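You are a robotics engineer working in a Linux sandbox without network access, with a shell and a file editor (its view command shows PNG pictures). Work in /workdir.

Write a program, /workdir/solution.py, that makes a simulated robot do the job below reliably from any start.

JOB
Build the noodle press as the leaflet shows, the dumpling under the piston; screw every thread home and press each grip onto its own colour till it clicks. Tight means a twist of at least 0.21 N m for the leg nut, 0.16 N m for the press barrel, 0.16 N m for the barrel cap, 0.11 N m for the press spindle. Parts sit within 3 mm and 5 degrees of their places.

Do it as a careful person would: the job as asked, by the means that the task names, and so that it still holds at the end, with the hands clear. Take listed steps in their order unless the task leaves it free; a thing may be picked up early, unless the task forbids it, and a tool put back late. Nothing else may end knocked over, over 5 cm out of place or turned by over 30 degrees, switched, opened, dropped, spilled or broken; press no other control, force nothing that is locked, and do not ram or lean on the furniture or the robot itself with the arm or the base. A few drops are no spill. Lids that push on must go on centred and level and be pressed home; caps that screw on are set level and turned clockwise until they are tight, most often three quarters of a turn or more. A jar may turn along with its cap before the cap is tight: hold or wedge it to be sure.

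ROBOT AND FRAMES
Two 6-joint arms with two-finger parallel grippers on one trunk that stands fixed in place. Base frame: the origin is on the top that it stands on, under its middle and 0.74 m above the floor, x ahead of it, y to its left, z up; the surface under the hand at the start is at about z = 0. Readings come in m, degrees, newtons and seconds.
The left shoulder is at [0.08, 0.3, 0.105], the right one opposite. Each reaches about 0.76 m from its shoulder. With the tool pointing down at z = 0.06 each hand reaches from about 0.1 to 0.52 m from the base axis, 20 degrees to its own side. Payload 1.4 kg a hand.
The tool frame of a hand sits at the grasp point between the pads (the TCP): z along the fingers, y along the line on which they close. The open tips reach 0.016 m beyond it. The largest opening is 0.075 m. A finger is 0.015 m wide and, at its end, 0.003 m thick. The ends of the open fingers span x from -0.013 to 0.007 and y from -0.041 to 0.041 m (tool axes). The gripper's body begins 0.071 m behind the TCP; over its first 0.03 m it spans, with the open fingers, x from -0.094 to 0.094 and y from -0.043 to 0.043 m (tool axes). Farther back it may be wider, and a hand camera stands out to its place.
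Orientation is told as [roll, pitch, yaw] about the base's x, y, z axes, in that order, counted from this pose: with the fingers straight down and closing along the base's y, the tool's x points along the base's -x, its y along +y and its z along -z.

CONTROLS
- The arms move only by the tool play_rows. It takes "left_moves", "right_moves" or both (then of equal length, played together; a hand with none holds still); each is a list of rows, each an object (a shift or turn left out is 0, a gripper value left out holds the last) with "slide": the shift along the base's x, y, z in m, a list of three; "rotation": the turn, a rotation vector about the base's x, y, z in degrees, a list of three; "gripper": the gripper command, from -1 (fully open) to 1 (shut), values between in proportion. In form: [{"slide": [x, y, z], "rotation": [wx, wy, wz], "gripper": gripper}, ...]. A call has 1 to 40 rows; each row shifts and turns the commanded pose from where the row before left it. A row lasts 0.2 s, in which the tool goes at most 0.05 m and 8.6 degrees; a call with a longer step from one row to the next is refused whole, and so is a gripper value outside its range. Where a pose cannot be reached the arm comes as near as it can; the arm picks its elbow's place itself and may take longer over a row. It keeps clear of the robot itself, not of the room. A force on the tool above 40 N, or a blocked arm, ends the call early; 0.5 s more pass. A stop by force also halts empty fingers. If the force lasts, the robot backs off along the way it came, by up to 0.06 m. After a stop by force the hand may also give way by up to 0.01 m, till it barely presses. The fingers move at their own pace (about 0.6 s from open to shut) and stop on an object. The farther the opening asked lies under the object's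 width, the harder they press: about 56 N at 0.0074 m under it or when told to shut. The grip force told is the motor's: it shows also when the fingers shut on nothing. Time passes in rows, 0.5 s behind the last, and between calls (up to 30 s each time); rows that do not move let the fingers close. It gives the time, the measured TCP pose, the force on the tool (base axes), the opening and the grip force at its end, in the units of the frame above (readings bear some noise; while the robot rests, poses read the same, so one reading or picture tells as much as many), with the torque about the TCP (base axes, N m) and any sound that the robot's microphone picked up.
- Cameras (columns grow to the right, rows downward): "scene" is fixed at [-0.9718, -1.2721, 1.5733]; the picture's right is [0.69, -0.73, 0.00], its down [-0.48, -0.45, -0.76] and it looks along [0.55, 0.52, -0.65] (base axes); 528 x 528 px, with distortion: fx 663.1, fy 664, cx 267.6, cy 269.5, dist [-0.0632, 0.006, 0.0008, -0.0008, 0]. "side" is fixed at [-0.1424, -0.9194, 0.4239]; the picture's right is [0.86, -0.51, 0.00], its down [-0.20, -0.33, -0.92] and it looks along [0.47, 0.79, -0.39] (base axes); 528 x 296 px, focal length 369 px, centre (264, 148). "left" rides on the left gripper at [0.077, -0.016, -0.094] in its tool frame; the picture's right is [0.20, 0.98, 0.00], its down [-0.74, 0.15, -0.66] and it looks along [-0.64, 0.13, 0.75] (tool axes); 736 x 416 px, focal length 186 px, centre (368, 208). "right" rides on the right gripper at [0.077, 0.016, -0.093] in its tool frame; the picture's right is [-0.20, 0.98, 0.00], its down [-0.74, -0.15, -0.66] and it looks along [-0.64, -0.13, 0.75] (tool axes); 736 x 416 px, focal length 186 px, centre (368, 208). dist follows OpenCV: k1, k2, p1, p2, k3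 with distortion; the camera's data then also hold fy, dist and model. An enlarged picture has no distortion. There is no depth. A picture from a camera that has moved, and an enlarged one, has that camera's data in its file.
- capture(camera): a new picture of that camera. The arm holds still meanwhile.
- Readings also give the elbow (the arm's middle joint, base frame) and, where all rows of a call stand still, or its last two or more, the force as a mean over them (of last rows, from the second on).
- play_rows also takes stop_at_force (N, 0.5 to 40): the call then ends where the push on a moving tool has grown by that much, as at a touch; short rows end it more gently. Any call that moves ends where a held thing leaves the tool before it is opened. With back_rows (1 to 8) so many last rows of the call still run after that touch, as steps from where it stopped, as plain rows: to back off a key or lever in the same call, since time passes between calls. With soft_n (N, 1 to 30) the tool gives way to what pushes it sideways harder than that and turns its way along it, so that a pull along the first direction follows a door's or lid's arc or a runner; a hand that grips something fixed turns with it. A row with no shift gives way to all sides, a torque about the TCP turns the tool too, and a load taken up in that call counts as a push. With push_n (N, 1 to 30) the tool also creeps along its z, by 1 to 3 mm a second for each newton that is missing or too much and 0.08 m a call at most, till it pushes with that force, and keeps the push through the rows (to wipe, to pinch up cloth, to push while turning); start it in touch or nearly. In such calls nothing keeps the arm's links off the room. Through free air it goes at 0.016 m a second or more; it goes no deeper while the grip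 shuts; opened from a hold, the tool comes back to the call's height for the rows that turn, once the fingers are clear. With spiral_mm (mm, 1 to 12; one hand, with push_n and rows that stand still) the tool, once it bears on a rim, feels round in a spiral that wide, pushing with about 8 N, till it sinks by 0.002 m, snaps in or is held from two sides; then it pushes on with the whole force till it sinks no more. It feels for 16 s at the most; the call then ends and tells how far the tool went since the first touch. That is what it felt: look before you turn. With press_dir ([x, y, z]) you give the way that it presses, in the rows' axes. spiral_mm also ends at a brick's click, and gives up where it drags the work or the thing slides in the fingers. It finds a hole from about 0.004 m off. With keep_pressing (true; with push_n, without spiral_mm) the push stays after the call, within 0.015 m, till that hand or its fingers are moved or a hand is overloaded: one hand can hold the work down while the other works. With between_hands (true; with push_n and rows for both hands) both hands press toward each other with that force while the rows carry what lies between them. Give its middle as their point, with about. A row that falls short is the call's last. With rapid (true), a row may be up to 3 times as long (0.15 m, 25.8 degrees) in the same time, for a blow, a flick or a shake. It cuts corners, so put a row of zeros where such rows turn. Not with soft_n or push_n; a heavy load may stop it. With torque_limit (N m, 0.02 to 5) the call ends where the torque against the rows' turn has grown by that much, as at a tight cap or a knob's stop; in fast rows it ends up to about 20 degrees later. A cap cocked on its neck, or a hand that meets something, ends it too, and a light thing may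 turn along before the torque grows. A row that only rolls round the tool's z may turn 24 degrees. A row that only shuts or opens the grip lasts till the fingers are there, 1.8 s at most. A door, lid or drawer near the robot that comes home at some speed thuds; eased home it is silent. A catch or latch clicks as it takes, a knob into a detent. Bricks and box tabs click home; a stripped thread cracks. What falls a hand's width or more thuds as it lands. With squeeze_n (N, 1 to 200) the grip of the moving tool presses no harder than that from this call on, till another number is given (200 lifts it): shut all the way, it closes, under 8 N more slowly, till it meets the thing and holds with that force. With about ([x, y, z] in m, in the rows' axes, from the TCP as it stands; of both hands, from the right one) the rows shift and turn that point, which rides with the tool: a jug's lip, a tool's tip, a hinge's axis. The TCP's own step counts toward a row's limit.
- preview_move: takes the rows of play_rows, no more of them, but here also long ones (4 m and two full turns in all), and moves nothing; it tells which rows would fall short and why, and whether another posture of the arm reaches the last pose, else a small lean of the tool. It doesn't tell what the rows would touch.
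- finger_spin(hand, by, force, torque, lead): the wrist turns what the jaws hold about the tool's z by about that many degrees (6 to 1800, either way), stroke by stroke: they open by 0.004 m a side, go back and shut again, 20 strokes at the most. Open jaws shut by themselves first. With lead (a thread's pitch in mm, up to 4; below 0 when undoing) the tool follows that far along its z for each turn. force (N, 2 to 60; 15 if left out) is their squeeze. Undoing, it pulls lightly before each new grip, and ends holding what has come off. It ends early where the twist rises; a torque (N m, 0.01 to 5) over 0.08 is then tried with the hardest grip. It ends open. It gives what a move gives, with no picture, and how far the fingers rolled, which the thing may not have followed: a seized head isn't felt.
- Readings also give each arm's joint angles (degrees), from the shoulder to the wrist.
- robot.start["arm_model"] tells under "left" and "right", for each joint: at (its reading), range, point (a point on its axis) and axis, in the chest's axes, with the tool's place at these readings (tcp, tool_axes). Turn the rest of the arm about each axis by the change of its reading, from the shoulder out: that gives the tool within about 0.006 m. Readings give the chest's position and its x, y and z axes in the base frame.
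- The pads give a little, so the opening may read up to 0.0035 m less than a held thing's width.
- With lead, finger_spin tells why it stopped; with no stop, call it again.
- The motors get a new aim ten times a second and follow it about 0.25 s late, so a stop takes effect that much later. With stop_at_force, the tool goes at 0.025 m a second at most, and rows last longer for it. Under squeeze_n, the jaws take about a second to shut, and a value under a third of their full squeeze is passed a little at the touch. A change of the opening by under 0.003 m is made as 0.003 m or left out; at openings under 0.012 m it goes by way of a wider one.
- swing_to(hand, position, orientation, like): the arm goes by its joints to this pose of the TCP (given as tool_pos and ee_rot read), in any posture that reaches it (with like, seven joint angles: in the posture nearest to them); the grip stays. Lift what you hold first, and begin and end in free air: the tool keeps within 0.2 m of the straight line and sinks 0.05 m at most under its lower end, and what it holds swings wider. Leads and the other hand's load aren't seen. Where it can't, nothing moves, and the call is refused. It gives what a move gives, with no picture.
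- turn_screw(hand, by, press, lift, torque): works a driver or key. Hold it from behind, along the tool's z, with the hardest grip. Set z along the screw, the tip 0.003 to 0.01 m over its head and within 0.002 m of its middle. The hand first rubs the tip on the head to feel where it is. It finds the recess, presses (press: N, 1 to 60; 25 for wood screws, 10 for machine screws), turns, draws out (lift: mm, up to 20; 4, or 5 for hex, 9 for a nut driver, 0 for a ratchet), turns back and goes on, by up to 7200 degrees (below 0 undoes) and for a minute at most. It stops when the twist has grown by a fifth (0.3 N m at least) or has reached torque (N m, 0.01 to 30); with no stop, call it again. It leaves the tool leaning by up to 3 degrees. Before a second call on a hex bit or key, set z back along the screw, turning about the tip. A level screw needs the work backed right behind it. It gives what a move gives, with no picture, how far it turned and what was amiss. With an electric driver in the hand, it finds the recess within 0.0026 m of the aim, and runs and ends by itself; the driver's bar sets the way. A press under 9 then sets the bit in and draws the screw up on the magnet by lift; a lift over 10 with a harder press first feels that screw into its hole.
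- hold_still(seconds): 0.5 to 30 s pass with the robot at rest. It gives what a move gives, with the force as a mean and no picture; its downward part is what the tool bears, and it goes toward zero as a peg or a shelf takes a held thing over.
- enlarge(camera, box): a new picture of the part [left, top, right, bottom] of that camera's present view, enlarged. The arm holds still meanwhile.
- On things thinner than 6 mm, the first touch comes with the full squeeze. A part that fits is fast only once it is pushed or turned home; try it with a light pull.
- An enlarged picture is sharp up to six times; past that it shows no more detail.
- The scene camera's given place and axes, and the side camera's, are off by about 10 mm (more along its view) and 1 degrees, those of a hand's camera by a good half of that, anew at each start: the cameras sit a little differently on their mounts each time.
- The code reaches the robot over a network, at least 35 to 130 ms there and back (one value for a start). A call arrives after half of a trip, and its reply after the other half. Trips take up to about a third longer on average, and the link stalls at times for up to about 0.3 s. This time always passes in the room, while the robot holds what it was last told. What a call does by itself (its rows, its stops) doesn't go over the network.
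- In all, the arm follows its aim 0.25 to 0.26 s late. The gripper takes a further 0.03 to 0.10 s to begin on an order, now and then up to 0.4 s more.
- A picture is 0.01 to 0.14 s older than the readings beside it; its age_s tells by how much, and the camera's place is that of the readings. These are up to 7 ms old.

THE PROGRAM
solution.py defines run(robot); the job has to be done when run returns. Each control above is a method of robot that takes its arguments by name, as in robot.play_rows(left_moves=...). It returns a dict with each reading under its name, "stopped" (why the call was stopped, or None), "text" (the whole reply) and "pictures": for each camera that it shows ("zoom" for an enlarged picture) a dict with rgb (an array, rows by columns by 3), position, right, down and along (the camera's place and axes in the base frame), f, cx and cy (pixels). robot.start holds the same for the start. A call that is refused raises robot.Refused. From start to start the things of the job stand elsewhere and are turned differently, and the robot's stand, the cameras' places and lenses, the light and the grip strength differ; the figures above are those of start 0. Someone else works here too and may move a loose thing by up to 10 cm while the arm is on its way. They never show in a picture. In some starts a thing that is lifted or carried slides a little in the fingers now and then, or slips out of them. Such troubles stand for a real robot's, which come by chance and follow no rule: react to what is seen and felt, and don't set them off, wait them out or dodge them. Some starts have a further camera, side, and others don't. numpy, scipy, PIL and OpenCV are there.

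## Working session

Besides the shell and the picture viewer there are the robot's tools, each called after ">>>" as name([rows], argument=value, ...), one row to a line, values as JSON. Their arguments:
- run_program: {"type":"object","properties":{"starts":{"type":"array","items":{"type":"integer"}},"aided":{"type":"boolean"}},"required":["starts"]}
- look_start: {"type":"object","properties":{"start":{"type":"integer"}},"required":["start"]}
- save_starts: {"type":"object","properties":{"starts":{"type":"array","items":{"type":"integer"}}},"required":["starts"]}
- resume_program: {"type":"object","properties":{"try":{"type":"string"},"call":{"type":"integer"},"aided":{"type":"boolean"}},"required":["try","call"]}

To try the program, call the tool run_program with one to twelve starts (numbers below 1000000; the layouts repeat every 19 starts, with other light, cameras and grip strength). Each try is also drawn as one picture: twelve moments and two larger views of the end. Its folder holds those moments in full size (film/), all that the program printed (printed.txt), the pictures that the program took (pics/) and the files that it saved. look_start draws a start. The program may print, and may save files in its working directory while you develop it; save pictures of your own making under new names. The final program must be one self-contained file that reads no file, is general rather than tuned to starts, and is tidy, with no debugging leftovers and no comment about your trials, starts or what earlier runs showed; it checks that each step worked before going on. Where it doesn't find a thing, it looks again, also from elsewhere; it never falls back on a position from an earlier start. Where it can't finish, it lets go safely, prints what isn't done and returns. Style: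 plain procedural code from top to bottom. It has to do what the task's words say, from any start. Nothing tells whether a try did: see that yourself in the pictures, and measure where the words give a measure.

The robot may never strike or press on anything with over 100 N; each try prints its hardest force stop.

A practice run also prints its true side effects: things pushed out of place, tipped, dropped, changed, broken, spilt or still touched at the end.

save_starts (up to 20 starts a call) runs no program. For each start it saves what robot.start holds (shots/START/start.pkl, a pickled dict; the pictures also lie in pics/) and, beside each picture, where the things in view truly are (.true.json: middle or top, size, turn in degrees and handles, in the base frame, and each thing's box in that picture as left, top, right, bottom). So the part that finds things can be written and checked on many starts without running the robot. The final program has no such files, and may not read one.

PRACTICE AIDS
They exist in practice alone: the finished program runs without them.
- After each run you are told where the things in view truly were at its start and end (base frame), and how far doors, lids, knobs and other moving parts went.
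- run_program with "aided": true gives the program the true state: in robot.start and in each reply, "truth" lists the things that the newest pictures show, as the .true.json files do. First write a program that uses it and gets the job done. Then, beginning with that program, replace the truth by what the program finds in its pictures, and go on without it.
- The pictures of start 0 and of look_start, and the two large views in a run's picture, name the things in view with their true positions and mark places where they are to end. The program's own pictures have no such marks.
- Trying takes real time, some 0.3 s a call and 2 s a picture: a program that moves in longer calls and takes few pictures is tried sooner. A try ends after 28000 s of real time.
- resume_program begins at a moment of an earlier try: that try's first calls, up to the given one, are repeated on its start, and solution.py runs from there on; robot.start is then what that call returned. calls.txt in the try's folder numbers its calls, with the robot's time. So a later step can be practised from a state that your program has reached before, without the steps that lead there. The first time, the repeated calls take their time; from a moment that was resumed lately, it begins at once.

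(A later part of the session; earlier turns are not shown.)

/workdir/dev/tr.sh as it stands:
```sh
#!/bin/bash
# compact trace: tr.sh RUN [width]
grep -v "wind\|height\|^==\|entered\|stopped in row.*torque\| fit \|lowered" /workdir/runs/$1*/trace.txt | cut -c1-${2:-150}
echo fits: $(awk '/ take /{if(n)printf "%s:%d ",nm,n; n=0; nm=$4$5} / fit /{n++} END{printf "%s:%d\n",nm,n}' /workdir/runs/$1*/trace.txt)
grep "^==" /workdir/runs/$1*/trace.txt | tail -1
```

>>> run_program(starts=[0,8,9,12], aided=true)

```text
start 0: the program ran to its end; ended at 1978 s after 1314 calls; force stops 0; side effects: none; picture: runs/101_start0/film.png
truly, at the start (base frame, m): press base middle [0.271, -0.11, 0.018], turned -90.0 degrees; noodle dish middle [0.197, 0.315, 0.014], turned 89.0 degrees; press leg middle [0.377, -0.289, 0.054], turned -90.0 degrees; press leg middle [0.377, -0.339, 0.054], turned -90.0 degrees; press leg middle [0.377, -0.389, 0.054], turned -90.0 degrees; press top plate middle [0.161, 0.113, 0.009], turned -107.0 degrees; noodle die middle [0.176, -0.401, 0.008], turned -166.0 degrees; rice dumpling middle [0.484, 0.149, 0.02], turned 95.0 degrees; press piston middle [0.246, -0.279, 0.015], turned -157.0 degrees; leg nut middle [0.416, -0.161, 0.007], turned 70.0 degrees; leg nut middle [0.004, -0.213, 0.007], turned 132.0 degrees; leg nut middle [0.032, -0.11, 0.007], turned -141.0 degrees; press barrel middle [0.343, 0.299, 0.039], turned 100.0 degrees; barrel cap middle [0.2, -0.536, 0.014], turned -172.0 degrees; press spindle middle [0.377, -0.449, 0.046], turned 0.0 degrees; red spindle grip middle [0.272, -0.39, 0.011], turned -85.0 degrees
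truly, at the end (base frame, m): press base middle [0.271, -0.109, 0.018], turned -90.0 degrees; noodle dish middle [0.273, -0.109, 0.028], turned 86.0 degrees; press leg middle [0.231, -0.179, 0.062], turned -31.0 degrees; press leg middle [0.23, -0.04, 0.062], turned -63.0 degrees; press leg middle [0.351, -0.109, 0.062], turned -92.0 degrees; press top plate middle [0.291, -0.109, 0.092], turned -90.0 degrees; noodle die middle [0.271, -0.108, 0.101], turned -133.0 degrees; rice dumpling middle [0.271, -0.111, 0.115], turned -4.0 degrees; press piston middle [0.27, -0.109, 0.148], turned -162.0 degrees; leg nut middle [0.231, -0.179, 0.101], turned 65.0 degrees; leg nut middle [0.23, -0.04, 0.101], turned -103.0 degrees; leg nut middle [0.351, -0.109, 0.101], turned 109.0 degrees; press barrel middle [0.27, -0.109, 0.133], turned 77.0 degrees; barrel cap middle [0.27, -0.109, 0.176], turned -45.0 degrees; press spindle middle [0.27, -0.109, 0.208], turned 61.0 degrees; red spindle grip middle [0.25, -0.146, 0.243], turned -146.0 degrees
   [155 t172] SLID dish 0.93 [ 2.7 -2.3  5.9 -6.6  4.   0.1]
nut 2: the hand would come too near the robot's body
nut 3: it slipped out of the hand
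red grip: it did not go in
The press is built.

start 8: the program ran to its end; ended at 1888 s after 1226 calls; force stops 0; side effects: none; picture: runs/101_start8/film.png
truly, at the start (base frame, m): press base middle [0.183, -0.01, 0.018], turned -13.0 degrees; noodle dish middle [0.259, 0.495, 0.014], turned 80.0 degrees; press leg middle [0.437, -0.056, 0.054], turned -100.0 degrees; press leg middle [0.429, -0.106, 0.054], turned -100.0 degrees; press leg middle [0.421, -0.155, 0.054], turned -100.0 degrees; press top plate middle [0.23, 0.254, 0.009], turned -168.0 degrees; noodle die middle [0.294, -0.248, 0.008], turned 36.0 degrees; rice dumpling middle [0.421, 0.221, 0.018], turned 17.0 degrees; press piston middle [0.388, -0.388, 0.015], turned 59.0 degrees; leg nut middle [0.251, -0.42, 0.007], turned -34.0 degrees; leg nut middle [0.39, 0.105, 0.007], turned -152.0 degrees; leg nut middle [0.289, -0.362, 0.007], turned 78.0 degrees; press barrel middle [0.611, 0.433, 0.039], turned 106.0 degrees; barrel cap middle [0.613, -0.283, 0.014], turned 179.0 degrees; press spindle middle [0.411, -0.214, 0.046], turned -10.0 degrees; red spindle grip middle [0.528, -0.198, 0.011], turned 35.0 degrees
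truly, at the end (base frame, m): press base middle [0.182, -0.01, 0.018], turned -13.0 degrees; noodle dish middle [0.181, -0.011, 0.028], turned -74.0 degrees; press leg middle [0.241, -0.065, 0.062], turned -45.0 degrees; press leg middle [0.106, -0.034, 0.062], turned 15.0 degrees; press leg middle [0.2, 0.067, 0.062], turned -15.0 degrees; press top plate middle [0.197, -0.024, 0.092], turned -133.0 degrees; noodle die middle [0.183, -0.01, 0.101], turned 78.0 degrees; rice dumpling middle [0.185, -0.013, 0.115], turned -30.0 degrees; press piston middle [0.183, -0.01, 0.148], turned 135.0 degrees; leg nut middle [0.2, 0.067, 0.101], turned 43.0 degrees; leg nut middle [0.241, -0.065, 0.101], turned 159.0 degrees; leg nut middle [0.106, -0.034, 0.101], turned -160.0 degrees; press barrel middle [0.182, -0.011, 0.133], turned 44.0 degrees; barrel cap middle [0.182, -0.011, 0.176], turned -96.0 degrees; press spindle middle [0.182, -0.011, 0.208], turned 79.0 degrees; red spindle grip middle [0.174, -0.052, 0.243], turned 167.0 degrees
dish: it is no longer where it was
   [152 t164] SLID dish 0.77 [ 2.6  3.8  5.7 -0.2 -4.9  3.6]
plate: it slipped out of the hand
   [680 t1009] SLID die 0.72 [-0.9 -0.2 -0.2 -1.   5.1 -0. ]
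spindle: it did not come tight
The press is built.

start 9: the program ran to its end; ended at 307 s after 261 calls; force stops 0; side effects: none; picture: runs/101_start9/film.png
truly, at the start (base frame, m): press base middle [0.369, -0.254, 0.018], turned 98.0 degrees; noodle dish middle [0.158, 0.192, 0.014], turned 90.0 degrees; press leg middle [0.339, -0.416, 0.054], turned -72.0 degrees; press leg middle [0.354, -0.464, 0.054], turned -72.0 degrees; press leg middle [0.37, -0.511, 0.054], turned -72.0 degrees; press top plate middle [0.291, -0.018, 0.009], turned -67.0 degrees; noodle die middle [0.088, -0.537, 0.008], turned 22.0 degrees; rice dumpling middle [0.526, 0.063, 0.018], turned -63.0 degrees; press piston middle [0.178, -0.584, 0.015], turned -113.0 degrees; leg nut middle [0.421, -0.65, 0.007], turned -172.0 degrees; leg nut middle [0.133, -0.237, 0.007], turned -26.0 degrees; leg nut middle [0.214, -0.453, 0.007], turned -164.0 degrees; press barrel middle [0.412, 0.262, 0.039], turned 95.0 degrees; barrel cap middle [0.141, -0.387, 0.014], turned -96.0 degrees; press spindle middle [0.388, -0.568, 0.046], turned 18.0 degrees; red spindle grip middle [0.15, -0.676, 0.011], turned -155.0 degrees
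truly, at the end (base frame, m): press base middle [0.369, -0.254, 0.018], turned 98.0 degrees; noodle dish middle [0.371, -0.255, 0.028], turned -37.0 degrees; press leg middle [0.339, -0.416, 0.054], turned -72.0 degrees; press leg middle [0.354, -0.464, 0.054], turned -72.0 degrees; press leg middle [0.37, -0.511, 0.054], turned -72.0 degrees; press top plate middle [0.328, 0.062, 0.009], turned -73.0 degrees; noodle die middle [0.088, -0.537, 0.008], turned 22.0 degrees; rice dumpling middle [0.526, 0.063, 0.018], turned -63.0 degrees; press piston middle [0.178, -0.584, 0.015], turned -113.0 degrees; leg nut middle [0.421, -0.65, 0.007], turned -172.0 degrees; leg nut middle [0.133, -0.237, 0.007], turned -26.0 degrees; leg nut middle [0.214, -0.453, 0.007], turned -164.0 degrees; press barrel middle [0.412, 0.262, 0.039], turned 95.0 degrees; barrel cap middle [0.141, -0.387, 0.014], turned -96.0 degrees; press spindle middle [0.388, -0.568, 0.046], turned 18.0 degrees; red spindle grip middle [0.15, -0.676, 0.011], turned -155.0 degrees
   [191 t215] SLID dish 0.80 [ 0.3 -0.3  7.2  6.7 -4.3  1.4]
leg 1: what was taken for it is something else
leg 1: what was taken for it is something else
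leg 1: what was taken for it is something else
leg 1: what was taken for it is something else
leg 1: what was taken for it is something else
leg 1: what was taken for it is something else
[260 t300] FAILED leg 1 []
Not done: leg 1, leg 2, leg 3, plate, nut 1, nut 2, nut 3, die, barrel, dumpling, piston, cap, spindle, red grip, green grip

start 12: the program ran to its end; ended at 1641 s after 1001 calls; force stops 3, the hardest at 49 N; side effects: none; picture: runs/101_start12/film.png
truly, at the start (base frame, m): press base middle [0.31, -0.144, 0.018], turned -88.0 degrees; noodle dish middle [0.297, 0.311, 0.014], turned -51.0 degrees; press leg middle [0.468, -0.318, 0.054], turned -88.0 degrees; press leg middle [0.469, -0.368, 0.054], turned -88.0 degrees; press leg middle [0.47, -0.418, 0.054], turned -88.0 degrees; press top plate middle [0.325, 0.081, 0.009], turned -104.0 degrees; noodle die middle [0.354, -0.348, 0.008], turned -176.0 degrees; rice dumpling middle [0.496, -0.004, 0.018], turned -130.0 degrees; press piston middle [0.332, -0.505, 0.015], turned -124.0 degrees; leg nut middle [0.277, -0.351, 0.007], turned 19.0 degrees; leg nut middle [0.486, -0.236, 0.007], turned 120.0 degrees; leg nut middle [0.164, -0.368, 0.007], turned 41.0 degrees; press barrel middle [0.586, 0.145, 0.039], turned 134.0 degrees; barrel cap middle [0.245, -0.535, 0.014], turned -3.0 degrees; press spindle middle [0.472, -0.478, 0.046], turned 2.0 degrees; red spindle grip middle [0.151, -0.173, 0.011], turned -26.0 degrees
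truly, at the end (base frame, m): press base middle [0.18, -0.081, 0.018], turned 162.0 degrees; noodle dish middle [0.179, -0.081, 0.028], turned 165.0 degrees; press leg middle [0.258, -0.065, 0.062], turned -171.0 degrees; press leg middle [0.154, -0.157, 0.062], turned 159.0 degrees; press leg middle [0.127, -0.021, 0.062], turned -140.0 degrees; press top plate middle [0.175, -0.1, 0.092], turned 161.0 degrees; noodle die middle [0.181, -0.08, 0.101], turned 107.0 degrees; rice dumpling middle [0.183, -0.079, 0.115], turned 119.0 degrees; press piston middle [0.181, -0.08, 0.148], turned -160.0 degrees; leg nut middle [0.258, -0.065, 0.101], turned -49.0 degrees; leg nut middle [0.154, -0.157, 0.101], turned 19.0 degrees; leg nut middle [0.127, -0.021, 0.101], turned 42.0 degrees; press barrel middle [0.181, -0.081, 0.133], turned -54.0 degrees; barrel cap middle [0.181, -0.081, 0.176], turned 4.0 degrees; press spindle middle [0.181, -0.081, 0.208], turned -31.0 degrees; red spindle grip middle [0.078, -0.156, 0.01], turned 169.0 degrees
   [126 t146] SLID dish 0.91 [ 4.1 -1.4  5.6 -7.9  0.6  4.1]
spindle: it does not sit in its thread
spindle: the hand met something
spindle: it slipped out of the hand
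spindle: the hand met something
spindle: what was taken for it is something else
spindle: the hand met something
[999 t1638] FAILED spindle []
Not done: spindle, red grip, green grip
```

```bash
cd /workdir; for s in 0 8 9 12; do r=101_start$s; tail -1 runs/$r/trace.txt;  ls -l --time-style=full-iso runs/$r/s*.pkl | awk '{print $7,$9}' | sort | sed -n '1p;$p'; done; sort -k2 -n /tmp/mem.txt | tail -1; dev/tr.sh 101_start9 200 | tail -50
```

```text
== [1314] end  sim 1978 real 2434 (waiting 2226)
04:22:18.030063439 runs/101_start0/s0069.pkl
05:01:36.928297038 runs/101_start0/s1313.pkl
== [1226] end  sim 1888 real 2353 (waiting 2174)
04:22:21.756918927 runs/101_start8/s0076.pkl
05:00:16.080498817 runs/101_start8/s1223.pkl
== [261] end  sim 307 real 259 (waiting 207)
04:22:16.479125112 runs/101_start9/s0064.pkl
04:25:23.240394690 runs/101_start9/s0259.pkl
== [1001] end  sim 1641 real 2056 (waiting 1880)
04:22:16.804800922 runs/101_start12/s0069.pkl
04:55:02.136916690 runs/101_start12/s0996.pkl
04:21:35 984
  gauge [-12.99   2.4    1.1 ] median 1.6 missing: ['spindle']
[177 t200] take dish right cost 1.17 placing 0.36 tilt 33 [ 0.141  0.2   -0.   ]
   [191 t215] SLID dish 0.80 [ 0.3 -0.3  7.2  6.7 -4.3  1.4]
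[208 t235] DONE dish [([0.371, -0.255], -37.0, 0, 0.014)]
[208 t235] find leg 1
   [214 t242] way round leg 1 0.14
   [214 t242] way round leg 1 0.24
leg 1: what was taken for it is something else
[214 t242] find leg 1
   [222 t250] way round leg 1 0.19
   [222 t250] way round leg 1 0.20
leg 1: what was taken for it is something else
[222 t250] find leg 1
   [228 t257] way round leg 1 0.16
   [228 t257] way round leg 1 0.08
leg 1: what was taken for it is something else
[228 t257] find leg 1
   [242 t272] way round leg 1 0.33
   [242 t272] way round leg 1 0.29
leg 1: what was taken for it is something else
[242 t272] find leg 1
   [249 t282] way round leg 1 0.03
   [249 t282] way round leg 1 0.02
leg 1: what was taken for it is something else
[249 t282] find leg 1
   [260 t300] way round leg 1 0.39
   [260 t300] way round leg 1 0.38
leg 1: what was taken for it is something else
[260 t300] FAILED leg 1 []
Not done: leg 1, leg 2, leg 3, plate, nut 1, nut 2, nut 3, die, barrel, dumpling, piston, cap, spindle, red grip, green grip
fits: dishright:2
== [261] end  sim 307 real 259 (waiting 207)
```

```bash
cd /workdir && cat src/p6_finding.py
```

```text
# ---------------------------------------------------------------- looking and finding

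LOOSE_PARTS = ("rack", "plate", "dish", "barrel", "cap", "die", "piston", "dumpling",
               "nut 1", "nut 2", "nut 3", "red grip", "green grip")
TIPS = {  # by how many degrees a part is tipped as it usually rests on the table, and as it may after a fall
    "dish": (0, 180), "leg": (90, 0), "plate": (0, 180), "nut": (0, 90, 180), "die": (0, 90, 180), "barrel": (0, 98, 180),
    "dumpling": (0, 90), "piston": (0, 90, 129), "cap": (0, 180), "spindle": (90, -90),
    "red grip": (90, 0, 180), "green grip": (90, 0, 180)}
FIRST_LOOKS = ((38, 0.24, 0.21, 14, 0), (0, 0.24, 0.21, 14, 0), (60, 0.19, 0.17, 6, 15), (20, 0.33, 0.2, 16, 50))
WIDE = {"f": 186, "centre": np.array([367.5, 207.5]), "size": np.array([736, 416])}
BOTH_WAYS = np.vstack([np.eye(3), -np.eye(3)])
LEAFLET_PLACES = np.stack(np.meshgrid(np.arange(0.42, 0.66, 0.008), np.arange(-0.5, 0.5, 0.008), 0), axis=-1).reshape(-1, 3)


def photograph(side):
    shot = order("capture", camera=side)["pictures"][side]
    if "table" not in arms[side]:
        arms[side]["table"] = table_colour(side, shot)
    return prepare(side, shot)


def close_up(side, points, margin=1.25):
    """An enlarged picture that holds these world points; None where they are out of view."""
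    seen = apply(inverse(where(side + " camera")), points)
    pixels = np.clip(pixels_of(WIDE, seen[seen[:, 2] > 0.02]), -40, WIDE["size"] + 40)
    if not inside(WIDE, pixels).any():
        return None
    low, high = pixels.min(axis=0), pixels.max(axis=0)
    half = WIDE["size"] / 2 * np.clip(margin * ((high - low) / WIDE["size"]).max(), 1 / 6, 0.9)
    centre = np.clip((low + high) / 2, half, WIDE["size"] - half)
    box = [int(value) for value in np.r_[centre - half, centre + half]]
    return prepare(side, order("enlarge", camera=side, box=box)["pictures"]["zoom"])


def corners_of(name):
    return apply(where(name), parts[name]["corners"])


def ground_under(side, f, centre, pixels, height=0.0):
    """Where the rays through these pixels meet a level plane; far away for those that don't."""
    camera = where(side + " camera")
    rays = np.concatenate([(pixels - centre) / f, np.ones(pixels.shape[:-1] + (1,))], axis=-1) @ camera[:3, :3].T
    return camera[:3, 3] + rays * (camera[2, 3] - height) / np.maximum(-rays[..., 2:], 0.05)


def in_work_area(points):
    return (points[..., 0] > -0.1) & (points[..., 0] < 0.8) & (np.abs(points[..., 1]) < 0.88)


def coarse_pixels(rgb):
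    rows, columns = np.mgrid[2:rgb.shape[0]:4, 2:rgb.shape[1]:4]
    return np.dstack([columns, rows])


def table_colour(side, shot):
    pixels = coarse_pixels(shot["rgb"]).reshape(-1, 2)
    ground = ground_under(side, shot["f"], np.array([shot["cx"], shot["cy"]]), pixels)
    colours = hues(shot["rgb"])[pixels[:, 1], pixels[:, 0]]
    colours = colours[(ground[:, 0] > 0.1) & (ground[:, 0] < 0.45) & (np.abs(ground[:, 1]) < 0.45)]
    return np.median(colours[colours[:, 2] > np.percentile(colours[:, 2], 90) - 0.6], axis=0)


def open_view(picture, skip=()):
    """The pixels that show neither the robot nor a known part."""
    side, pixels = picture["side"], coarse_pixels(picture["rgb"])
    ground = ground_under(side, picture["f"], picture["centre"], pixels.reshape(-1, 2), -0.002)
    eye = where(side + " camera")[:3, 3]
    covered = hidden_by_robot(side, eye, ground) | hidden_by_parts(eye, ground, skip)
    covered = cv2.resize(covered.reshape(pixels.shape[:2]).astype(np.uint8), picture["size"], interpolation=cv2.INTER_NEAREST)
    return cv2.dilate(covered, np.ones((5, 5))) == 0


def silhouette(model, frame, picture):
    mask = np.zeros(picture["size"][::-1], np.uint8)
    seen = inverse(where(picture["side"] + " camera")) @ frame
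    for hull in model["hulls"]:
        pixels = np.clip(pixels_of(picture, apply(seen, hull)), -4000, 4000)
        cv2.fillConvexPoly(mask, cv2.convexHull((pixels * 4).astype(np.int32)), 1, shift=2)
    return mask


def on_table(name, turned_so):
    """The pose in which a part that is turned so touches the table, with its middle over the origin."""
    model = SHAPES[kind_of(name)]
    frame = turned_so @ pose(-model["middle"])
    return raised(-apply(frame, model["corners"])[:, 2].min()) @ frame


def resting_poses(name, fallen):
    """The ways in which a part can lie on the table, each with the angle by which it is tipped."""
    repeats, poses = SHAPES[kind_of(name)]["repeats"], []
    for tip in TIPS.get(kind_of(name), (0,))[:None if fallen else 1]:
        period = 360 if tip % 180 else 360 / repeats if repeats else 1
        poses += [(tip, spin(2, yaw * DEG) @ on_table(name, spin(0, tip * DEG))) for yaw in np.arange(0, period, 15)]
    return poses


def match_blob(name, picture, blob, view, fallen):
    """For each way that the part can rest: how well its outline can cover a blob of pixels, and at which pose."""
    model, side = SHAPES[kind_of(name)], picture["side"]
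    moments = cv2.moments(blob, True)
    middle = np.array([moments["m10"], moments["m01"]]) / moments["m00"]
    best = {}
    for tip, frame in resting_poses(name, fallen):
        height = apply(frame, model["middle"])[2]
        ground = ground_under(side, picture["f"], picture["centre"], middle, height)
        frame, overlap = pose(ground - height * UP) @ frame, 0.0
        for _ in range(3):
            drawn = silhouette(model, frame, picture) & view
            own = cv2.moments(drawn, True)
            if not 0.4 < own["m00"] / moments["m00"] < 3:
                break
            shared = cv2.countNonZero(drawn & blob)
            overlap = shared / (own["m00"] + moments["m00"] - shared)
            if overlap > best.get(tip, [0])[0]:
                best[tip] = overlap, frame, tip
            own_middle = np.array([own["m10"], own["m01"]]) / own["m00"]
            frame = pose(ground - ground_under(side, picture["f"], picture["centre"], own_middle, height)) @ frame
    return list(best.values())


def blobs_of(picture, colour, view):
    mask = picture["masks"]["warm" if colour == "red" else colour].astype(np.uint8) & view
    mask = cv2.morphologyEx(cv2.morphologyEx(mask, cv2.MORPH_CLOSE, np.ones((3, 3))), cv2.MORPH_OPEN, np.ones((3, 3)))
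    for contour in cv2.findContours(mask, cv2.RETR_EXTERNAL, cv2.CHAIN_APPROX_SIMPLE)[0]:
        ground = ground_under(picture["side"], picture["f"], picture["centre"], contour[:, 0].mean(axis=0), 0.015)
        near = length(ground - where(picture["side"] + " camera")[:3, 3]) < 0.6
        if cv2.contourArea(contour) > 25 and near and in_work_area(ground) and ("leaflet" in parts or ground[0] < 0.44):
            blob = cv2.drawContours(np.zeros_like(mask), [contour], 0, 1, -1) & view
            if picture["masks"][colour][blob > 0].mean() > 0.4:
                yield blob


def shows_colour(name, frame, picture):
    """Whether a fair share of what the part would cover at this pose has its colour."""
    masks = picture["masks"]
    pale = masks["white"] & ~masks["dark"] if name == "dumpling" else ~(masks["warm"] | masks["green"])
    covered = (masks | {"pale": pale})[parts[name]["colour"]][silhouette(parts[name], frame, picture) > 0]
    return covered.sum() > (0.4 if name == "dumpling" else 0.2) * len(covered)


def try_part(name, frame, picture, unevenness=0):
    """Fits a part that is not yet known, starting at a guessed pose, and leaves the belief as it was."""
    before = belief["cover"].copy()
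    add_part(name, frame, FIXED)
    sideways = 3 + 40 * parts[name]["radius"] + deviations_of(name, picture["side"] + " camera")[:3].max() / MM
    uneven = np.maximum(unevenness, (1.5, 5) if name == "dumpling" else (0.05, 0.05))
    loosen(name, spread(sideways, *uneven, 7))
    result = best_fit(name, picture, 2)
    fitted, eye = frame @ nudge(result["change"]) if result else frame, where(picture["side"] + " camera")[:3, 3]
    hidden = name != "base" and hidden_by_parts(eye, apply(fitted, [parts[name]["middle"]]), [name])[0]
    if hidden or not shows_colour(name, fitted, picture):
        result = None
    result = result and result | {"name": name, "frame": frame, "loosened": belief["cover"]}
    del parts[name]
    belief["cover"] = before
    return result


def adopt(results):
    """Takes in the best of the tried parts if it matches well enough."""
    best = max(filter(None, results), key=lambda result: result["match"], default=None)
    if not best or best["match"] < 0.55 or best["extent"] < 250:
        return False
    add_part(best["name"], best["frame"], FIXED)
    belief["cover"] = best["loosened"]
    absorb(*best["update"])
    return True


def spot_parts(picture, wanted, fallen=False):
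    """Looks for these parts by colour and outline, and takes in those that a close-up bears out."""
    side = picture["side"]
    for colour in ("dark", "brown", "red", "brass", "green", "pale"):
        missing = [name for name in wanted if name not in parts and SHAPES[kind_of(name)]["colour"] == colour]
        view = open_view(picture).astype(np.uint8) if missing else None
        for blob in blobs_of(picture, colour, view) if missing else ():
            names = {kind_of(name): name for name in missing[::-1] if name not in parts}.values()
            guesses = [(name, *rest) for name in names for rest in match_blob(name, picture, blob, view, fallen) if rest[0] > 0.45]
            if not guesses:
                continue
            name, _, frame, _ = max(guesses, key=lambda guess: guess[1])
            zoomed = close_up(side, apply(frame, SHAPES[kind_of(name)]["corners"]), 1.5) or picture
            results = []
            for name, _, frame, tip in guesses:
                middle = pose(apply(frame, SHAPES[kind_of(name)]["middle"]))
                for yaw in (0, np.pi) if tip % 180 or name == "rack" else (0,):
                    results.append(try_part(name, middle @ spin(2, yaw) @ inverse(middle) @ frame, zoomed, 6 * fallen))
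            adopt(results)


def vote_for_leaflet(picture):
    """The leaflet stands where a sheet of its size is full of lines and has bare surroundings."""
    across, up = np.meshgrid(np.linspace(-0.235, 0.235, 17), np.linspace(-0.07, 1.07, 11))
    on_sheet = ((np.abs(across) < 0.21) & (up > 0) & (up < 1)).ravel()
    sheet = np.dstack([np.where(up > 0, 0.157, 0.3) * up, across, 0.266 * np.maximum(up, 0)]).reshape(-1, 3)
    seen = apply(inverse(where(picture["side"] + " camera")), LEAFLET_PLACES[:, None] + sheet)
    pixels = pixels_of(picture, seen)
    spots = spots_of(picture, pixels)
    busy = picture["distances"].min(axis=0)[spots] < 0.011 * picture["f"] / seen[..., 2]
    shown = inside(picture, pixels) & open_view(picture)[spots]
    rig["votes"] = rig.get("votes", 0) + (shown * np.where(on_sheet, busy - 0.5, 0.4 - 1.2 * busy)).sum(axis=1)


def place_leaflet():
    if "leaflet" not in parts and np.max(rig.get("votes", 0)) > 100:
        add_part("leaflet", pose(LEAFLET_PLACES[np.argmax(rig["votes"])]), spread(6, 1, 0.5, 1))


def fill_rack(picture):
    """Finds the legs and the spindle in the rack, whichever way round the rack and the spindle's bar stand."""
    if "rack" not in parts or "spindle" in parts or rig.get("rack filled"):
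        return
    zoomed = close_up(picture["side"], np.vstack([corners_of("rack"), corners_of("rack") + 0.08 * UP]), 1.1) or picture
    rack = belief["value"]["rack"]
    guesses = [(way, way @ pose([0, RACK_SLOTS[3] * MM, 6 * MM]) @ bar)
               for way in rack @ spin(2, np.array([0, np.pi])) for bar in spin(2, np.array([0, np.pi]))]
    scores = [pin_colours(zoomed, spindle) for _, spindle in guesses]
    if max(scores) > 1.0:
        way, spindle = guesses[np.argmax(scores)]
        believe("rack", way, spread(2, 0.05, 0.05, 1))
        add_part("spindle", inverse(way) @ spindle, spread(1, 0.2, 1, 2), "rack")
        for number, y in enumerate(RACK_SLOTS[:3], 1):
            add_part(f"leg {number}", pose([0, y * MM, 6 * MM]), spread(1, 0.2, 0.3, 2), "rack")
        rig["rack filled"] = True
        track_all(zoomed, ["rack"])


def pin_colours(picture, spindle):
    """From 0 to 2: how much red and green shows where a spindle at this pose has its red and its green pin."""
    total = 0.0
    for colour, x in PIN_X.items():
        seen = apply(inverse(where(picture["side"] + " camera")) @ spindle, np.array([(x, 0, z) for z in range(62, 78)]) * MM)
        pixels = pixels_of(picture, seen)
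        off = cv2.distanceTransform((~picture["masks"][colour]).astype(np.uint8), cv2.DIST_L2, 3)[spots_of(picture, pixels)]
        total += np.mean(inside(picture, pixels) & (off < 4 * MM * picture["f"] / seen[:, 2]))
    return total


def note_mat(picture):
    """Keeps the green places on the table in mind, so as to set nothing down on the mat."""
    pixels = coarse_pixels(picture["rgb"])[picture["masks"]["green"][2::4, 2::4] & open_view(picture)[2::4, 2::4]]
    ground = ground_under(picture["side"], picture["f"], picture["centre"], pixels)
    near = length(ground - where(picture["side"] + " camera")[:3, 3]) < 0.55
    rig["mat"] = np.unique(np.vstack([rig["mat"], ground[near].round(2)]), axis=0)


def look_round(side, wanted, fallen=False):
    """One wide picture: corrects the belief and looks for what is missing."""
    picture = photograph(side)
    for name, match in track_all(picture).items():
        if match is not None and belief["parent"][name] is None and name not in ("base", "rack", "leaflet"):
            rig["misses"][name] = rig["misses"].get(name, 0) + 1 if match < 0.3 else 0
            if rig["misses"][name] > 1:
                rig["misses"][name] = 0
                lose(name)
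    if "leaflet" not in parts:
        vote_for_leaflet(picture)
        place_leaflet()
    spot_parts(picture, wanted, fallen)
    fill_rack(picture)
    note_mat(picture)
    return picture


def posture(side, swing, reach, height, tilt, roll):
    """Joint readings for a tool swung inward, reaching out, tilted outward and rolled inward by so much."""
    inward = -DEG if side == "left" else DEG
    tool = pose(ROOT[side] * [1, 1, 0]) @ spin(2, swing * inward) @ pose([reach, 0, height])
    return joints_for(side, tool @ spin(1, -tilt * DEG) @ spin(2, roll * inward) @ DOWNWARD)


def park(side):
    """Swings an arm out of the other's way."""
    home = posture(side, -60, 0.22, 0.24, 22, 0)
    return length(arms[side]["joints"] - home) < 6 * DEG or travel(side, home)


def viewpoints(side, target, distances, elevations=(35, 85)):
    """Joint readings, with room around the arm, at which its camera sees the target clear of its fingers."""
    def some(low, high):
        return chance.uniform(low, high, 5000)

    eyes = pose(target) @ spin(2, some(-np.pi, np.pi)) @ spin(1, (90 - some(*elevations)) * DEG) @ raised(some(*distances))
    cameras = eyes @ DOWNWARD @ spin(2, some(-np.pi, np.pi)) @ spin(0, -some(14, 28) * DEG) @ spin(1, some(-20, 20) * DEG)
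    joints = joints_for(side, cameras @ inverse(belief["value"][side + " camera"]))
    joints = joints[joint_room(joints) > 4 * DEG][:300]
    return joints[room_at(side, joints) > TRAVEL_ROOM + 0.007]


def glimpse_base(side):
    """Takes the base for the dark blob that fits it best, as a rough first guess."""
    picture = photograph(side)
    view = open_view(picture, rig["done"]).astype(np.uint8)
    guesses = [rest[:2] for blob in blobs_of(picture, "dark", view) if blob.sum() > 1500
               for rest in match_blob("base", picture, blob, view, False)]
    overlap, frame = max(guesses, key=lambda guess: guess[0], default=(0, None))
    return frame if overlap > 0.6 else None


def find_base():
    """Looks about until it has the base in a close view, and tells which arm saw it."""
    for view in FIRST_LOOKS:
        for side in SIDES:
            park(OTHER[side])
            rough = glimpse_base(side) if travel(side, posture(side, *view)) else None
            if rough is None:
                continue
            side = "left" if rough[1, 3] > 0 else "right"
            park(OTHER[side])
            choices = viewpoints(side, rough[:3, 3], (0.24, 0.32), (50, 85))
            if not len(choices) or not travel(side, choices[np.argmin(length(choices[:, 4:]))]):
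                continue
            rough = glimpse_base(side)
            if rough is not None:
                picture = close_up(side, apply(rough, SHAPES["base"]["corners"]), 1.3)
                rough = pose(rough[:3, 3]) @ spin(2, heading(rig["last seen"].get("base", rough)))
                if adopt([try_part("base", rough @ spin(2, yaw * DEG), picture) for yaw in range(-54, 60, 12)]):
                    return side
    raise Trouble("the base was not found")


def calibrate(side):
    """Learns an arm's errors by looking at the base from postures that differ as much as they can."""
    park(OTHER[side])
    choices = np.vstack([viewpoints(side, middle_of("base"), (0.2, 0.42), (30, 85)) for _ in range(2)])
    choices = choices[(np.abs(choices[:, 4]) < 45 * DEG) & (np.abs(choices[:, 5]) < 95 * DEG)]
    seen = []
    for number in range(8):
        if not len(choices):
            break
        if number:
            apart = length(choices[:, None] - np.array(seen)).min(axis=1)
            index = np.argmin(np.abs(apart - 0.3 * number))
        else:
            index = np.argmin(length(choices - arms[side]["joints"]) if "table" in arms[side] else length(choices[:, 4:]))
        seen.append(choices[index])
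        if travel(side, choices[index]):
            wide = photograph(side)
            zoomed = close_up(side, corners_of("base"), 1.2) or wide
            for picture in (wide, zoomed):
                if number == 0:
                    doubt_arm(side)
                    doubt("base", spread(40, 0, 0, 4) * (not arms[OTHER[side]].get("calibrated")))
                track("base", picture)
            vote_for_leaflet(wide)
    arms[side]["calibrated"] = True


def well_seen(side, joints, cells):
    """Which places on the table the camera sees near, steeply and clear of the fingers at these joint readings."""
    cameras = true_chain(side, joints)[..., 6, :, :] @ belief["value"][side + " camera"]
    seen = apply(inverse(cameras), cells)
    pixels = pixels_of(WIDE, seen)
    clear = inside(WIDE, pixels, 25) & (pixels[..., 1] < 165 + 0.5 * np.maximum(np.abs(pixels[..., 0] - 368) - 110, 0))
    return clear * np.clip((cameras[..., 2:3, 3] / length(seen) - 0.45) / 0.25, 0, 1)


def explore(wanted, centre, reach, views, fallen=False):
    """Looks over the table, first within that reach of the centre, till all the wanted parts are found."""
    cells = np.stack(np.meshgrid(np.arange(-0.04, 0.7, 0.04), np.arange(-0.8, 0.82, 0.04), 0), axis=-1).reshape(-1, 3)
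    worth = 1 / (1 + (length(cells - centre) / reach) ** 6)
    if "leaflet" in parts:
        worth *= distance_to(parts["leaflet"], apply(inverse(where("leaflet")), cells + 0.01 * UP)) > 0
    side = "left" if centre[1] > 0 else "right"
    for _ in range(views):
        if all(name in parts for name in wanted):
            return True
        crowd = (length(cells[:, None] - cells) < 0.12) @ worth * chance.uniform(0.7, 1, len(cells))
        target = cells[np.argmax(crowd * worth * np.where((cells[:, 1] > 0) == (side == "left"), 2, 1))]
        if abs(target[1]) > 0.06 or chance.random() < 0.3:
            side = "left" if target[1] > 0 else "right"
        park(OTHER[side])
        choices = viewpoints(side, target, (0.2, 0.4), (40 if target[0] < 0.6 else 30, 88))
        if len(choices):
            gains = well_seen(side, choices, cells) @ worth / (1 + 0.3 * length(choices - arms[side]["joints"]))
            if travel(side, choices[np.argmax(gains)]):
                look_round(side, [name for name in wanted if fallen or name in LOOSE_PARTS], fallen)
                eye = where(side + " camera")[:3, 3]
                worth *= 1 - 0.8 * well_seen(side, arms[side]["joints"], cells) * ~hidden_by_parts(eye, cells)
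        worth[length(cells - target) < 0.06] *= 0.5
    return all(name in parts for name in wanted)


def ledges(centre):
    """The places round the centre, on and close beside the known things, where a fallen part may have come to lie."""
    steps = np.arange(-0.16, 0.16, 0.004)
    points = np.stack(np.meshgrid(steps, steps, np.arange(0, 0.12, 0.002)), axis=-1) + centre * [1, 1, 0]
    room = np.full(points.shape[:3], 9.0)
    for name, model in parts.items():
        near = length(points - middle_of(name)) < model["radius"] + 0.03
        room[near] = np.minimum(room[near], distance_to(model, apply(inverse(where(name)), points[near])))
    solid_here = room < 1.3 * MM
    solid_here[..., 0] = room[..., :8].min(axis=-1) < 0.03
    covered = np.any([solid_here[..., above:above - 9] for above in range(1, 9)], axis=0)
    return points[:, :, :-9][solid_here[..., :-9] & ~covered]


def strange_edges(picture):
    """The picture without the edges that the robot and the known parts account for."""
    known = (~open_view(picture, parts)).astype(np.uint8)
    for name in [name for name in parts if parts[name]["edges"]]:
        samples, seen = visible_edges(name, picture)[0], inverse(where(picture["side"] + " camera")) @ where(name)
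        ends = [pixels_of(picture, apply(seen, samples[:, :3] + share * samples[:, 3:])) for share in (-0.5, 0.5)]
        cv2.polylines(known, list(np.stack(ends, axis=1).round().astype(np.int32)), False, 1, 5)
    return picture | {"distances": edge_maps(picture["edges"] & (known == 0), picture["angle"])}


def likely_rests(name, picture, spots):
    """The poses at these spots in which the part would account for most of the picture's strange edges."""
    model, camera, strange = SHAPES[kind_of(name)], where(picture["side"] + " camera"), strange_edges(picture)
    off_colour, guesses = colour_distances(picture, name), []
    for _, rest in resting_poses(name, True):
        seen = inverse(camera) @ pose(spots.mean(axis=0)) @ rest
        samples = outline(model, inverse(seen)[:3, 3])[0]
        samples = samples[~behind_part(model, inverse(seen)[:3, 3], samples[:, :3])]
        samples = samples[::1 + len(samples) // 80]
        _, normals, spacing, scale, _ = project_edges(picture, seen, samples)
        pixels = pixels_of(picture, apply(inverse(camera), apply(rest, samples[:, :3]) + spots[:, None]))
        misses = edge_distances(strange, pixels, normals, off_colour) / scale / (1.2 * MM + 0.02 * model["radius"])
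        scores = 1 / (1 + misses**2) @ spacing / spacing.sum()
        guesses.append((scores.max(), pose(spots[scores.argmax()]) @ rest))
    return sorted(guesses, key=lambda guess: -guess[0])[:4]


def comb(name, centre, views):
    """Looks for a fallen part by its edges alone, on and between the known things; tells whether it was found."""
    spots, side = ledges(centre), "left" if centre[1] > 0 else "right"
    tiles = np.unique((spots / 0.08).round(), axis=0, return_inverse=True)[1].ravel()
    tiles = [spots[tiles == number] for number in np.unique(tiles)]
    tiles.sort(key=lambda tile: length(tile.mean(axis=0) - centre))
    park(OTHER[side])
    for view in range(views if tiles else 0):
        choices = viewpoints(side, spots.mean(axis=0), (0.18, 0.3), (35, 60) if view % 2 else (60, 88))
        if not len(choices) or not travel(side, choices[np.argmax(well_seen(side, choices, spots[::40]).sum(axis=1))]):
            continue
        look_round(side, [name], True)
        for tile in tiles:
            if name not in parts and well_seen(side, arms[side]["joints"], tile).mean() > 0.2:
                picture = close_up(side, np.vstack([tile + way * SHAPES[kind_of(name)]["radius"] for way in BOTH_WAYS]), 1)
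                guesses = likely_rests(name, picture, tile)
                adopt([try_part(name, frame, picture, 9) for score, frame in guesses if score > 0.45])
        if name in parts:
            return True
    return False


def wake(robot):
    """Takes the first readings and lifts both hands above everything that stands on the table."""
    rig.update({"robot": robot, "floor": 0.1, "unrest": 0.0, "done": [], "mat": np.zeros((0, 3)),
                "misses": {}, "last seen": {}, "last rest": {}, "base astray": False})
    for side in SIDES:
        doubt_arm(side)
    note_reading(robot.start)
    add_part("pole", pose(-ROOT["left"]), FIXED, "left root")
    for number, side in enumerate(SIDES, 1):
        add_part(f"mount {number}", raised(-ROOT[side][2]), FIXED, side + " root")
    for side in SIDES:
        start_afresh(side)
        swing = arms[side]["joints"][0] / DEG * (-1 if side == "left" else 1)
        play(side, joint_line(arms[side]["joints"], posture(side, swing, 0.3, 0.2, 15, 0))[1:])


def take_stock():
    """Calibrates both arms and finds every part."""
    side = find_base()
    calibrate(side)
    calibrate(OTHER[side])
    place_leaflet()
    explore(LOOSE_PARTS + ("spindle",), middle_of("base") + [0.05, 0, 0], 0.45, 40)
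    rig["table span"] = np.sort([middle_of(name)[1] for name in parts])[[0, -1]]
    rig["floor"] = 0.0
```

```bash
cd /workdir && pkill -f "free -m" ; cat runs/101_start9/matches.txt | cut -c1-220 | sed -n 1,45p; cat dev/sh.py; cat dev/pic.py
```

```text
[64] base 0.90 leaflet 1.00
[70] base 0.89 nut 1 0.93 leaflet 1.00
[76] base 0.84 plate 0.88 nut 2 0.92 nut 1 0.94 leaflet 1.00
[84] base 1.00 piston 0.79 die 0.79 nut 2 0.97 nut 1 0.98 nut 3 0.84
[90] base 0.87 plate 0.91 nut 2 1.00 green grip 0.74 nut 1 0.95 nut 3 0.97 leaflet 1.00
[95] cap 0.95 die 0.79 piston 0.89 nut 2 0.68 red grip 0.84 nut 1 0.99
[98] base 0.90 plate 0.91 green grip 0.90 nut 3 0.98 nut 1 0.98 leaflet 1.00
[103] plate 0.98 leaflet 1.00
[109] plate 0.99 base 0.82 dish 0.82 barrel 0.69 dumpling 0.65 leaflet 1.00
[111] plate 0.88 barrel 0.67 base 0.86 dumpling 0.78 cap 0.91 die 0.78 nut 1 0.97 nut 2 0.92
[116] base 0.85 cap 0.88 die 0.73 green grip 0.99 nut 3 0.70 leaflet 1.00
[120] plate 0.91 base 0.85 dish 0.72 barrel 0.82 dumpling 0.34 green grip 0.90 leaflet 0.96
[123] cap 0.95 piston 0.90 die 0.84 nut 2 1.00 red grip 0.96 nut 3 0.94
[125] base 0.93 plate 0.95 piston 0.94 green grip 0.97 nut 2 0.90 nut 1 1.00 leaflet 1.00
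[127] base 0.94 plate 0.91 nut 2 0.97 nut 1 0.99 leaflet 1.00
[129] base 0.90 plate 0.94 cap 0.98 nut 1 0.96 nut 2 0.64 leaflet 1.00
[132] cap 0.96 die 0.77 piston 0.95 red grip 0.89 nut 2 0.94 nut 1 1.00
[135] plate 0.93 base 0.76 dish 0.79 barrel 0.83 cap 0.21 die 0.75 dumpling 0.45 piston 0.85 nut 1 0.99 leaflet 1.00
[137] base 0.92 plate 0.91 piston 0.91 green grip 0.93 nut 2 0.89 nut 1 0.96 nut 3 0.93 leaflet 1.00
[140] plate 0.84 base 0.84 dish 0.98 barrel 0.75 cap 0.65 nut 1 0.93
[143] base 0.93 plate 0.93 dish 0.74 cap 0.93 nut 2 0.96 leaflet 1.00
[146] barrel 0.70 dish 0.97
[150] plate 0.94 dish 0.99 barrel 0.75 dumpling 0.75 leaflet 1.00
[153] plate 0.85 base 0.84 barrel 0.75 dish 0.94 dumpling 0.79 leaflet 1.00
[156] plate 0.83 base 0.83 dish 1.00 cap 0.76 nut 1 0.95 nut 2 0.91 green grip 0.96 leaflet 1.00
[162] base 0.83 cap 0.91 die 0.76 nut 1 1.00 nut 3 0.00 leaflet 0.99
[165] base 0.89 plate 0.84 dish 0.76 barrel 0.91 dumpling 0.36 green grip 0.86 leaflet 1.00
[167] base 0.92 plate 0.83 barrel 0.97 dumpling 0.46 green grip 0.87 nut 3 0.00 leaflet 0.96
[169] piston 0.88 die 0.81 red grip 0.92
[172] plate 0.92 base 0.82 barrel 0.84 cap 0.74 die 0.90 dumpling 0.49 nut 1 0.91 nut 2 0.95 leaflet 1.00
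[181] plate 0.00 dish 0.69 rack 0.54
[183] dish 0.69 rack 0.22
[188] dish 0.62 rack 0.28
[191] dish 0.80 rack 0.37
[194] dish 0.79 rack 0.23
[199] base 0.73 dish 0.75 leaflet 1.00
[205] base 0.80 dish 0.83 leaflet 0.69
[208] base 0.82 dish 0.72 leaflet 1.00
[210] base 0.89 plate 0.03 dish 0.81 barrel 0.91 dumpling 0.34 green grip 0.85 nut 3 0.00 leaflet 0.98
[213] leg 1 0.13 nut 3 0.71
[217] base 0.87 dish 0.84 barrel 0.91 dumpling 0.43 nut 2 1.00 green grip 0.97 nut 3 0.10 leaflet 1.00
[221] leg 1 0.06
[224] base 0.90 dish 0.84 barrel 0.91 dumpling 0.51 green grip 0.89 leaflet 1.00
[227] leg 1 0.11
[230] base 0.89 dish 0.75 barrel 0.89 nut 1 0.99 green grip 0.85 leaflet 1.00 rack 0.38
# usage: sh.py run cols [numbers or a-b ...]  -> pics/a.png overlays drawn from snapshots
from harness import *
import glob
run=sorted(glob.glob('/workdir/runs/%s*'%sys.argv[1]))[-1]; cols=int(sys.argv[2])
fs=sorted(glob.glob(run+'/s[0-9]*.pkl')); sel=[]
for a in sys.argv[3:]:
    lo,hi=(map(int,a.split('-')) if '-' in a else (int(a),int(a)))
    sel+=[f for f in fs if lo<=int(f[-8:-4])<=hi]
ims=[]
for f in sel[:24]:
    i=np.ascontiguousarray(overlay(snapshot(f))[:,:,::-1]); size={1:(736,416),2:(736,416),3:(480,271)}.get(cols,(400,226))
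    i=cv2.resize(i,size,interpolation=cv2.INTER_AREA)
    cv2.putText(i,f[-8:-4],(5,20),0,.6,(255,255,255),2); ims.append(i)
h,w=ims[0].shape[:2]; rows=-(-len(ims)//cols)
W=np.zeros((rows*h,cols*w,3),np.uint8)
for k,i in enumerate(ims): W[k//cols*h:k//cols*h+h,k%cols*w:k%cols*w+w]=i
cv2.imwrite('/workdir/pics/a.png',W); print(run,len(ims),'of',len(sel),W.shape)
from harness import *
import glob
def run_dir(run): return sorted(glob.glob('/workdir/runs/%s*'%run))[-1]
_c={}
def shots(run):
    """call number -> (side, shot)"""
    if run not in _c:
        d=run_dir(run); log=pickle.load(open(d+'/log.pkl','rb'))
        fs=sorted(glob.glob(d+'/pics/*.png'),key=lambda f:int(os.path.basename(f).split('_')[0])); fs=[f for f in fs if not os.path.basename(f).startswith('000')]
        calls=[(n,kw,r) for n,c,kw,r in log if c in('capture','enlarge')]
        assert len(fs)==len(calls),(len(fs),len(calls))
        _c[run]={n:(kw['camera'],list(r['pictures'].values())[0],f) for (n,kw,r),f in zip(calls,fs)}
    return _c[run]
def pic(run,n):
    side,meta,f=shots(run)[n]; return prepare(side,meta|{'rgb':cv2.imread(f)[:,:,::-1].copy()})
```

View /workdir/runs/101_start9/film.png

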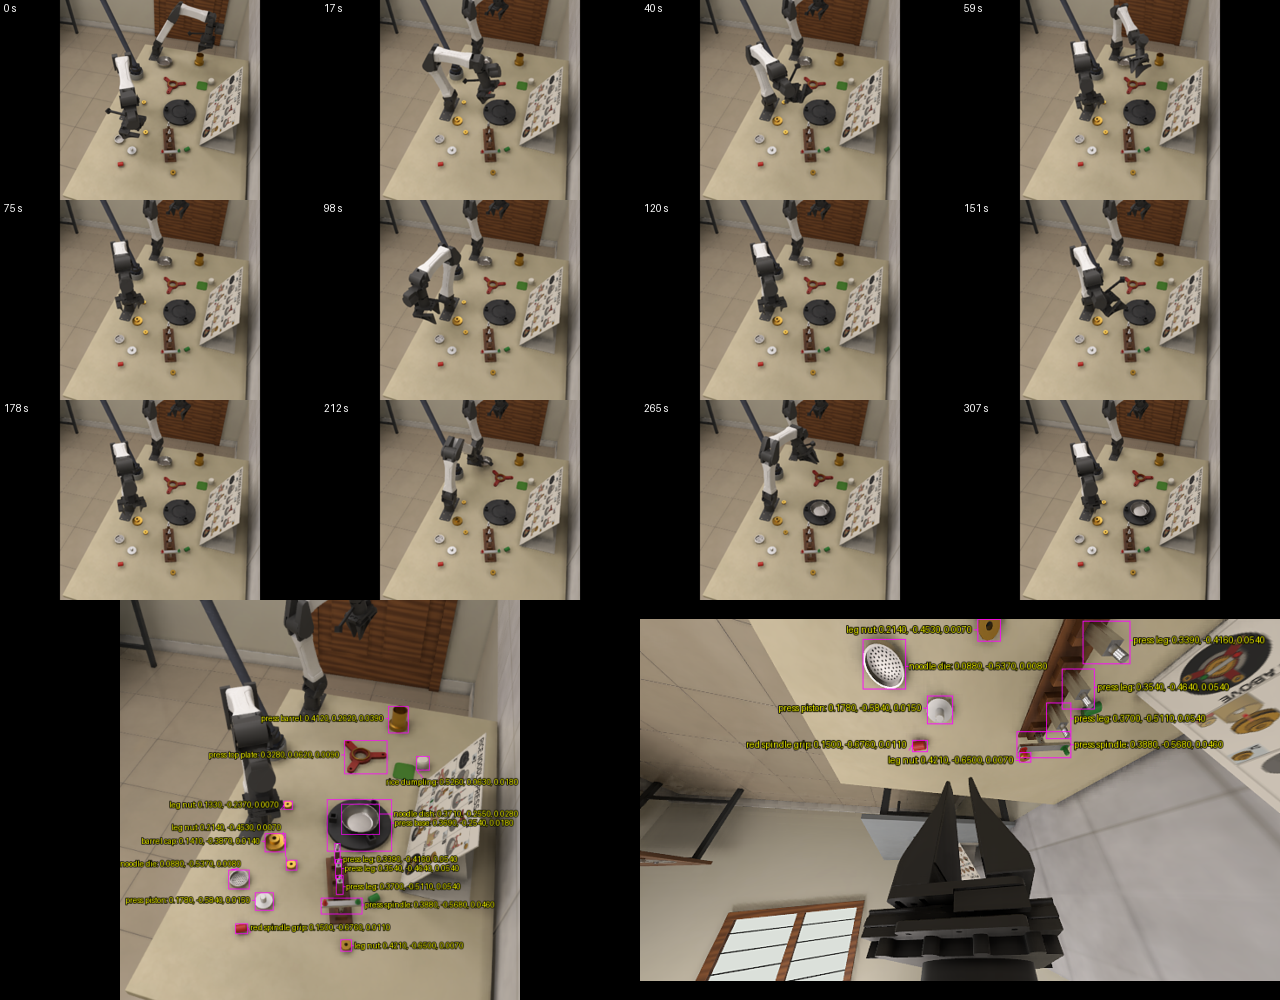

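```bash
cd /workdir && python dev/sh.py 101_start9 2 70 84 90 98 116 125 127 181; cat src/p4_sight.py | sed -n 1,75p
```

```text
/workdir/runs/101_start9 8 of 8 (1664, 1472, 3)


# ---------------------------------------------------------------- fitting parts to pictures

EDGE_WAYS = 8


def hues(rgb):
    """For each pixel: how much redder than green, greener than blue and how bright it is."""
    red, green, blue = np.moveaxis(np.log(cv2.GaussianBlur(rgb, (0, 0), 0.8).astype(np.float32) + 6), -1, 0)
    return np.dstack([red - green, green - blue, (red + green + blue) / 3])


def colour_masks(rgb, table):
    warm, yellow, bright = np.moveaxis(hues(rgb) - table, -1, 0)
    red, green = (warm > 0.35) & (yellow < 0.08), warm < -0.3
    brown = (warm > 0.3) & (yellow < 1.3 * warm) & ~red
    brass = (yellow > 0.4) & ~brown & ~green
    strong = red | green | brown | brass
    dark = (bright < -0.7) & (yellow < 0) & ~strong
    return {"red": red, "green": green, "brown": brown, "brass": brass, "dark": dark, "warm": red | brown | brass,
            "pale": ((yellow < -0.08) | dark | (bright > 0.3)) & ~strong, "shiny": red | brown | brass | (bright < -1.2),
            "white": yellow < 0.035}


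def edge_maps(edges, angle):
    """For each direction, the distance from every pixel to an edge that runs so."""
    running_so = [edges & (np.cos(2 * (angle - way)) > 0.7) for way in np.arange(EDGE_WAYS) * np.pi / EDGE_WAYS]
    return np.minimum([cv2.distanceTransform((~one).astype(np.uint8), cv2.DIST_L2, 3) for one in running_so], 99)


def prepare(side, shot):
    """A picture with its colours and edges."""
    image = cv2.GaussianBlur(np.log(shot["rgb"].astype(np.float32) + 25), (0, 0), 0.8)
    dx, dy = (cv2.Sobel(image, cv2.CV_32F, *order, scale=1 / 8) for order in ((1, 0), (0, 1)))
    xx, xy, yy = ((a * b).mean(axis=2) for a, b in ((dx, dx), (dx, dy), (dy, dy)))
    strength, angle = np.sqrt(xx + yy), 0.5 * np.arctan2(2 * xy, xx - yy)
    faint = max(0.012, 2.5 * np.median(strength))
    gradient = [(1000 * strength * f(angle)).astype(np.int16) for f in (np.cos, np.sin)]
    edges = cv2.Canny(*gradient, 1000 * faint, 1500 * faint, L2gradient=True) > 0
    return {"side": side, "rgb": shot["rgb"], "image": image, "faint": faint, "edges": edges, "angle": angle,
            "distances": edge_maps(edges, angle), "masks": colour_masks(shot["rgb"], arms[side]["table"]),
            "f": shot["f"], "centre": np.array([shot["cx"], shot["cy"]]) - 0.5, "size": np.array(image.shape[1::-1])}


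def pixels_of(picture, seen):
    """Where points given in the camera's frame show."""
    return picture["f"] * seen[..., :2] / np.maximum(seen[..., 2:], 1e-3) + picture["centre"]


def inside(picture, pixels, border=3):
    return ((pixels > border) & (pixels < picture["size"] - 1 - border)).all(axis=-1)


def hidden_by_robot(side, eye, points):
    hidden = np.zeros(len(points), bool)
    for arm in SIDES:
        balls = arm_balls(arm, arms[arm]["joints"], arms[arm]["gap"])[2 * len(FINGER_BALLS):]
        hidden |= behind_balls(balls[length(balls[:, :3] - eye) > balls[:, 3] + 0.03], eye, points)
        for mirror in (1, -1):
            into = pose([0, -arms[arm]["gap"] / 2, 0]) @ np.diag([1, mirror, 1, 1]) @ inverse(where(arm))
            start = apply(into, eye)
            hidden |= behind_solid(FINGER, start, apply(into, points) - start, 0.995, 1.0 * MM)
    return hidden


def hidden_by_parts(eye, points, skip=()):
    hidden = np.zeros(len(points), bool)
    for name, model in parts.items():
        frame = where(name)
        ball = np.r_[apply(frame, model["middle"]), model["radius"]]
        behind = behind_balls(ball[None], eye, eye + 9 * (points - eye)) & ~hidden
        if name not in skip and behind.any():
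            hidden[behind] = behind_part(model, apply(inverse(frame), eye), apply(inverse(frame), points[behind]))
    return hidden
```

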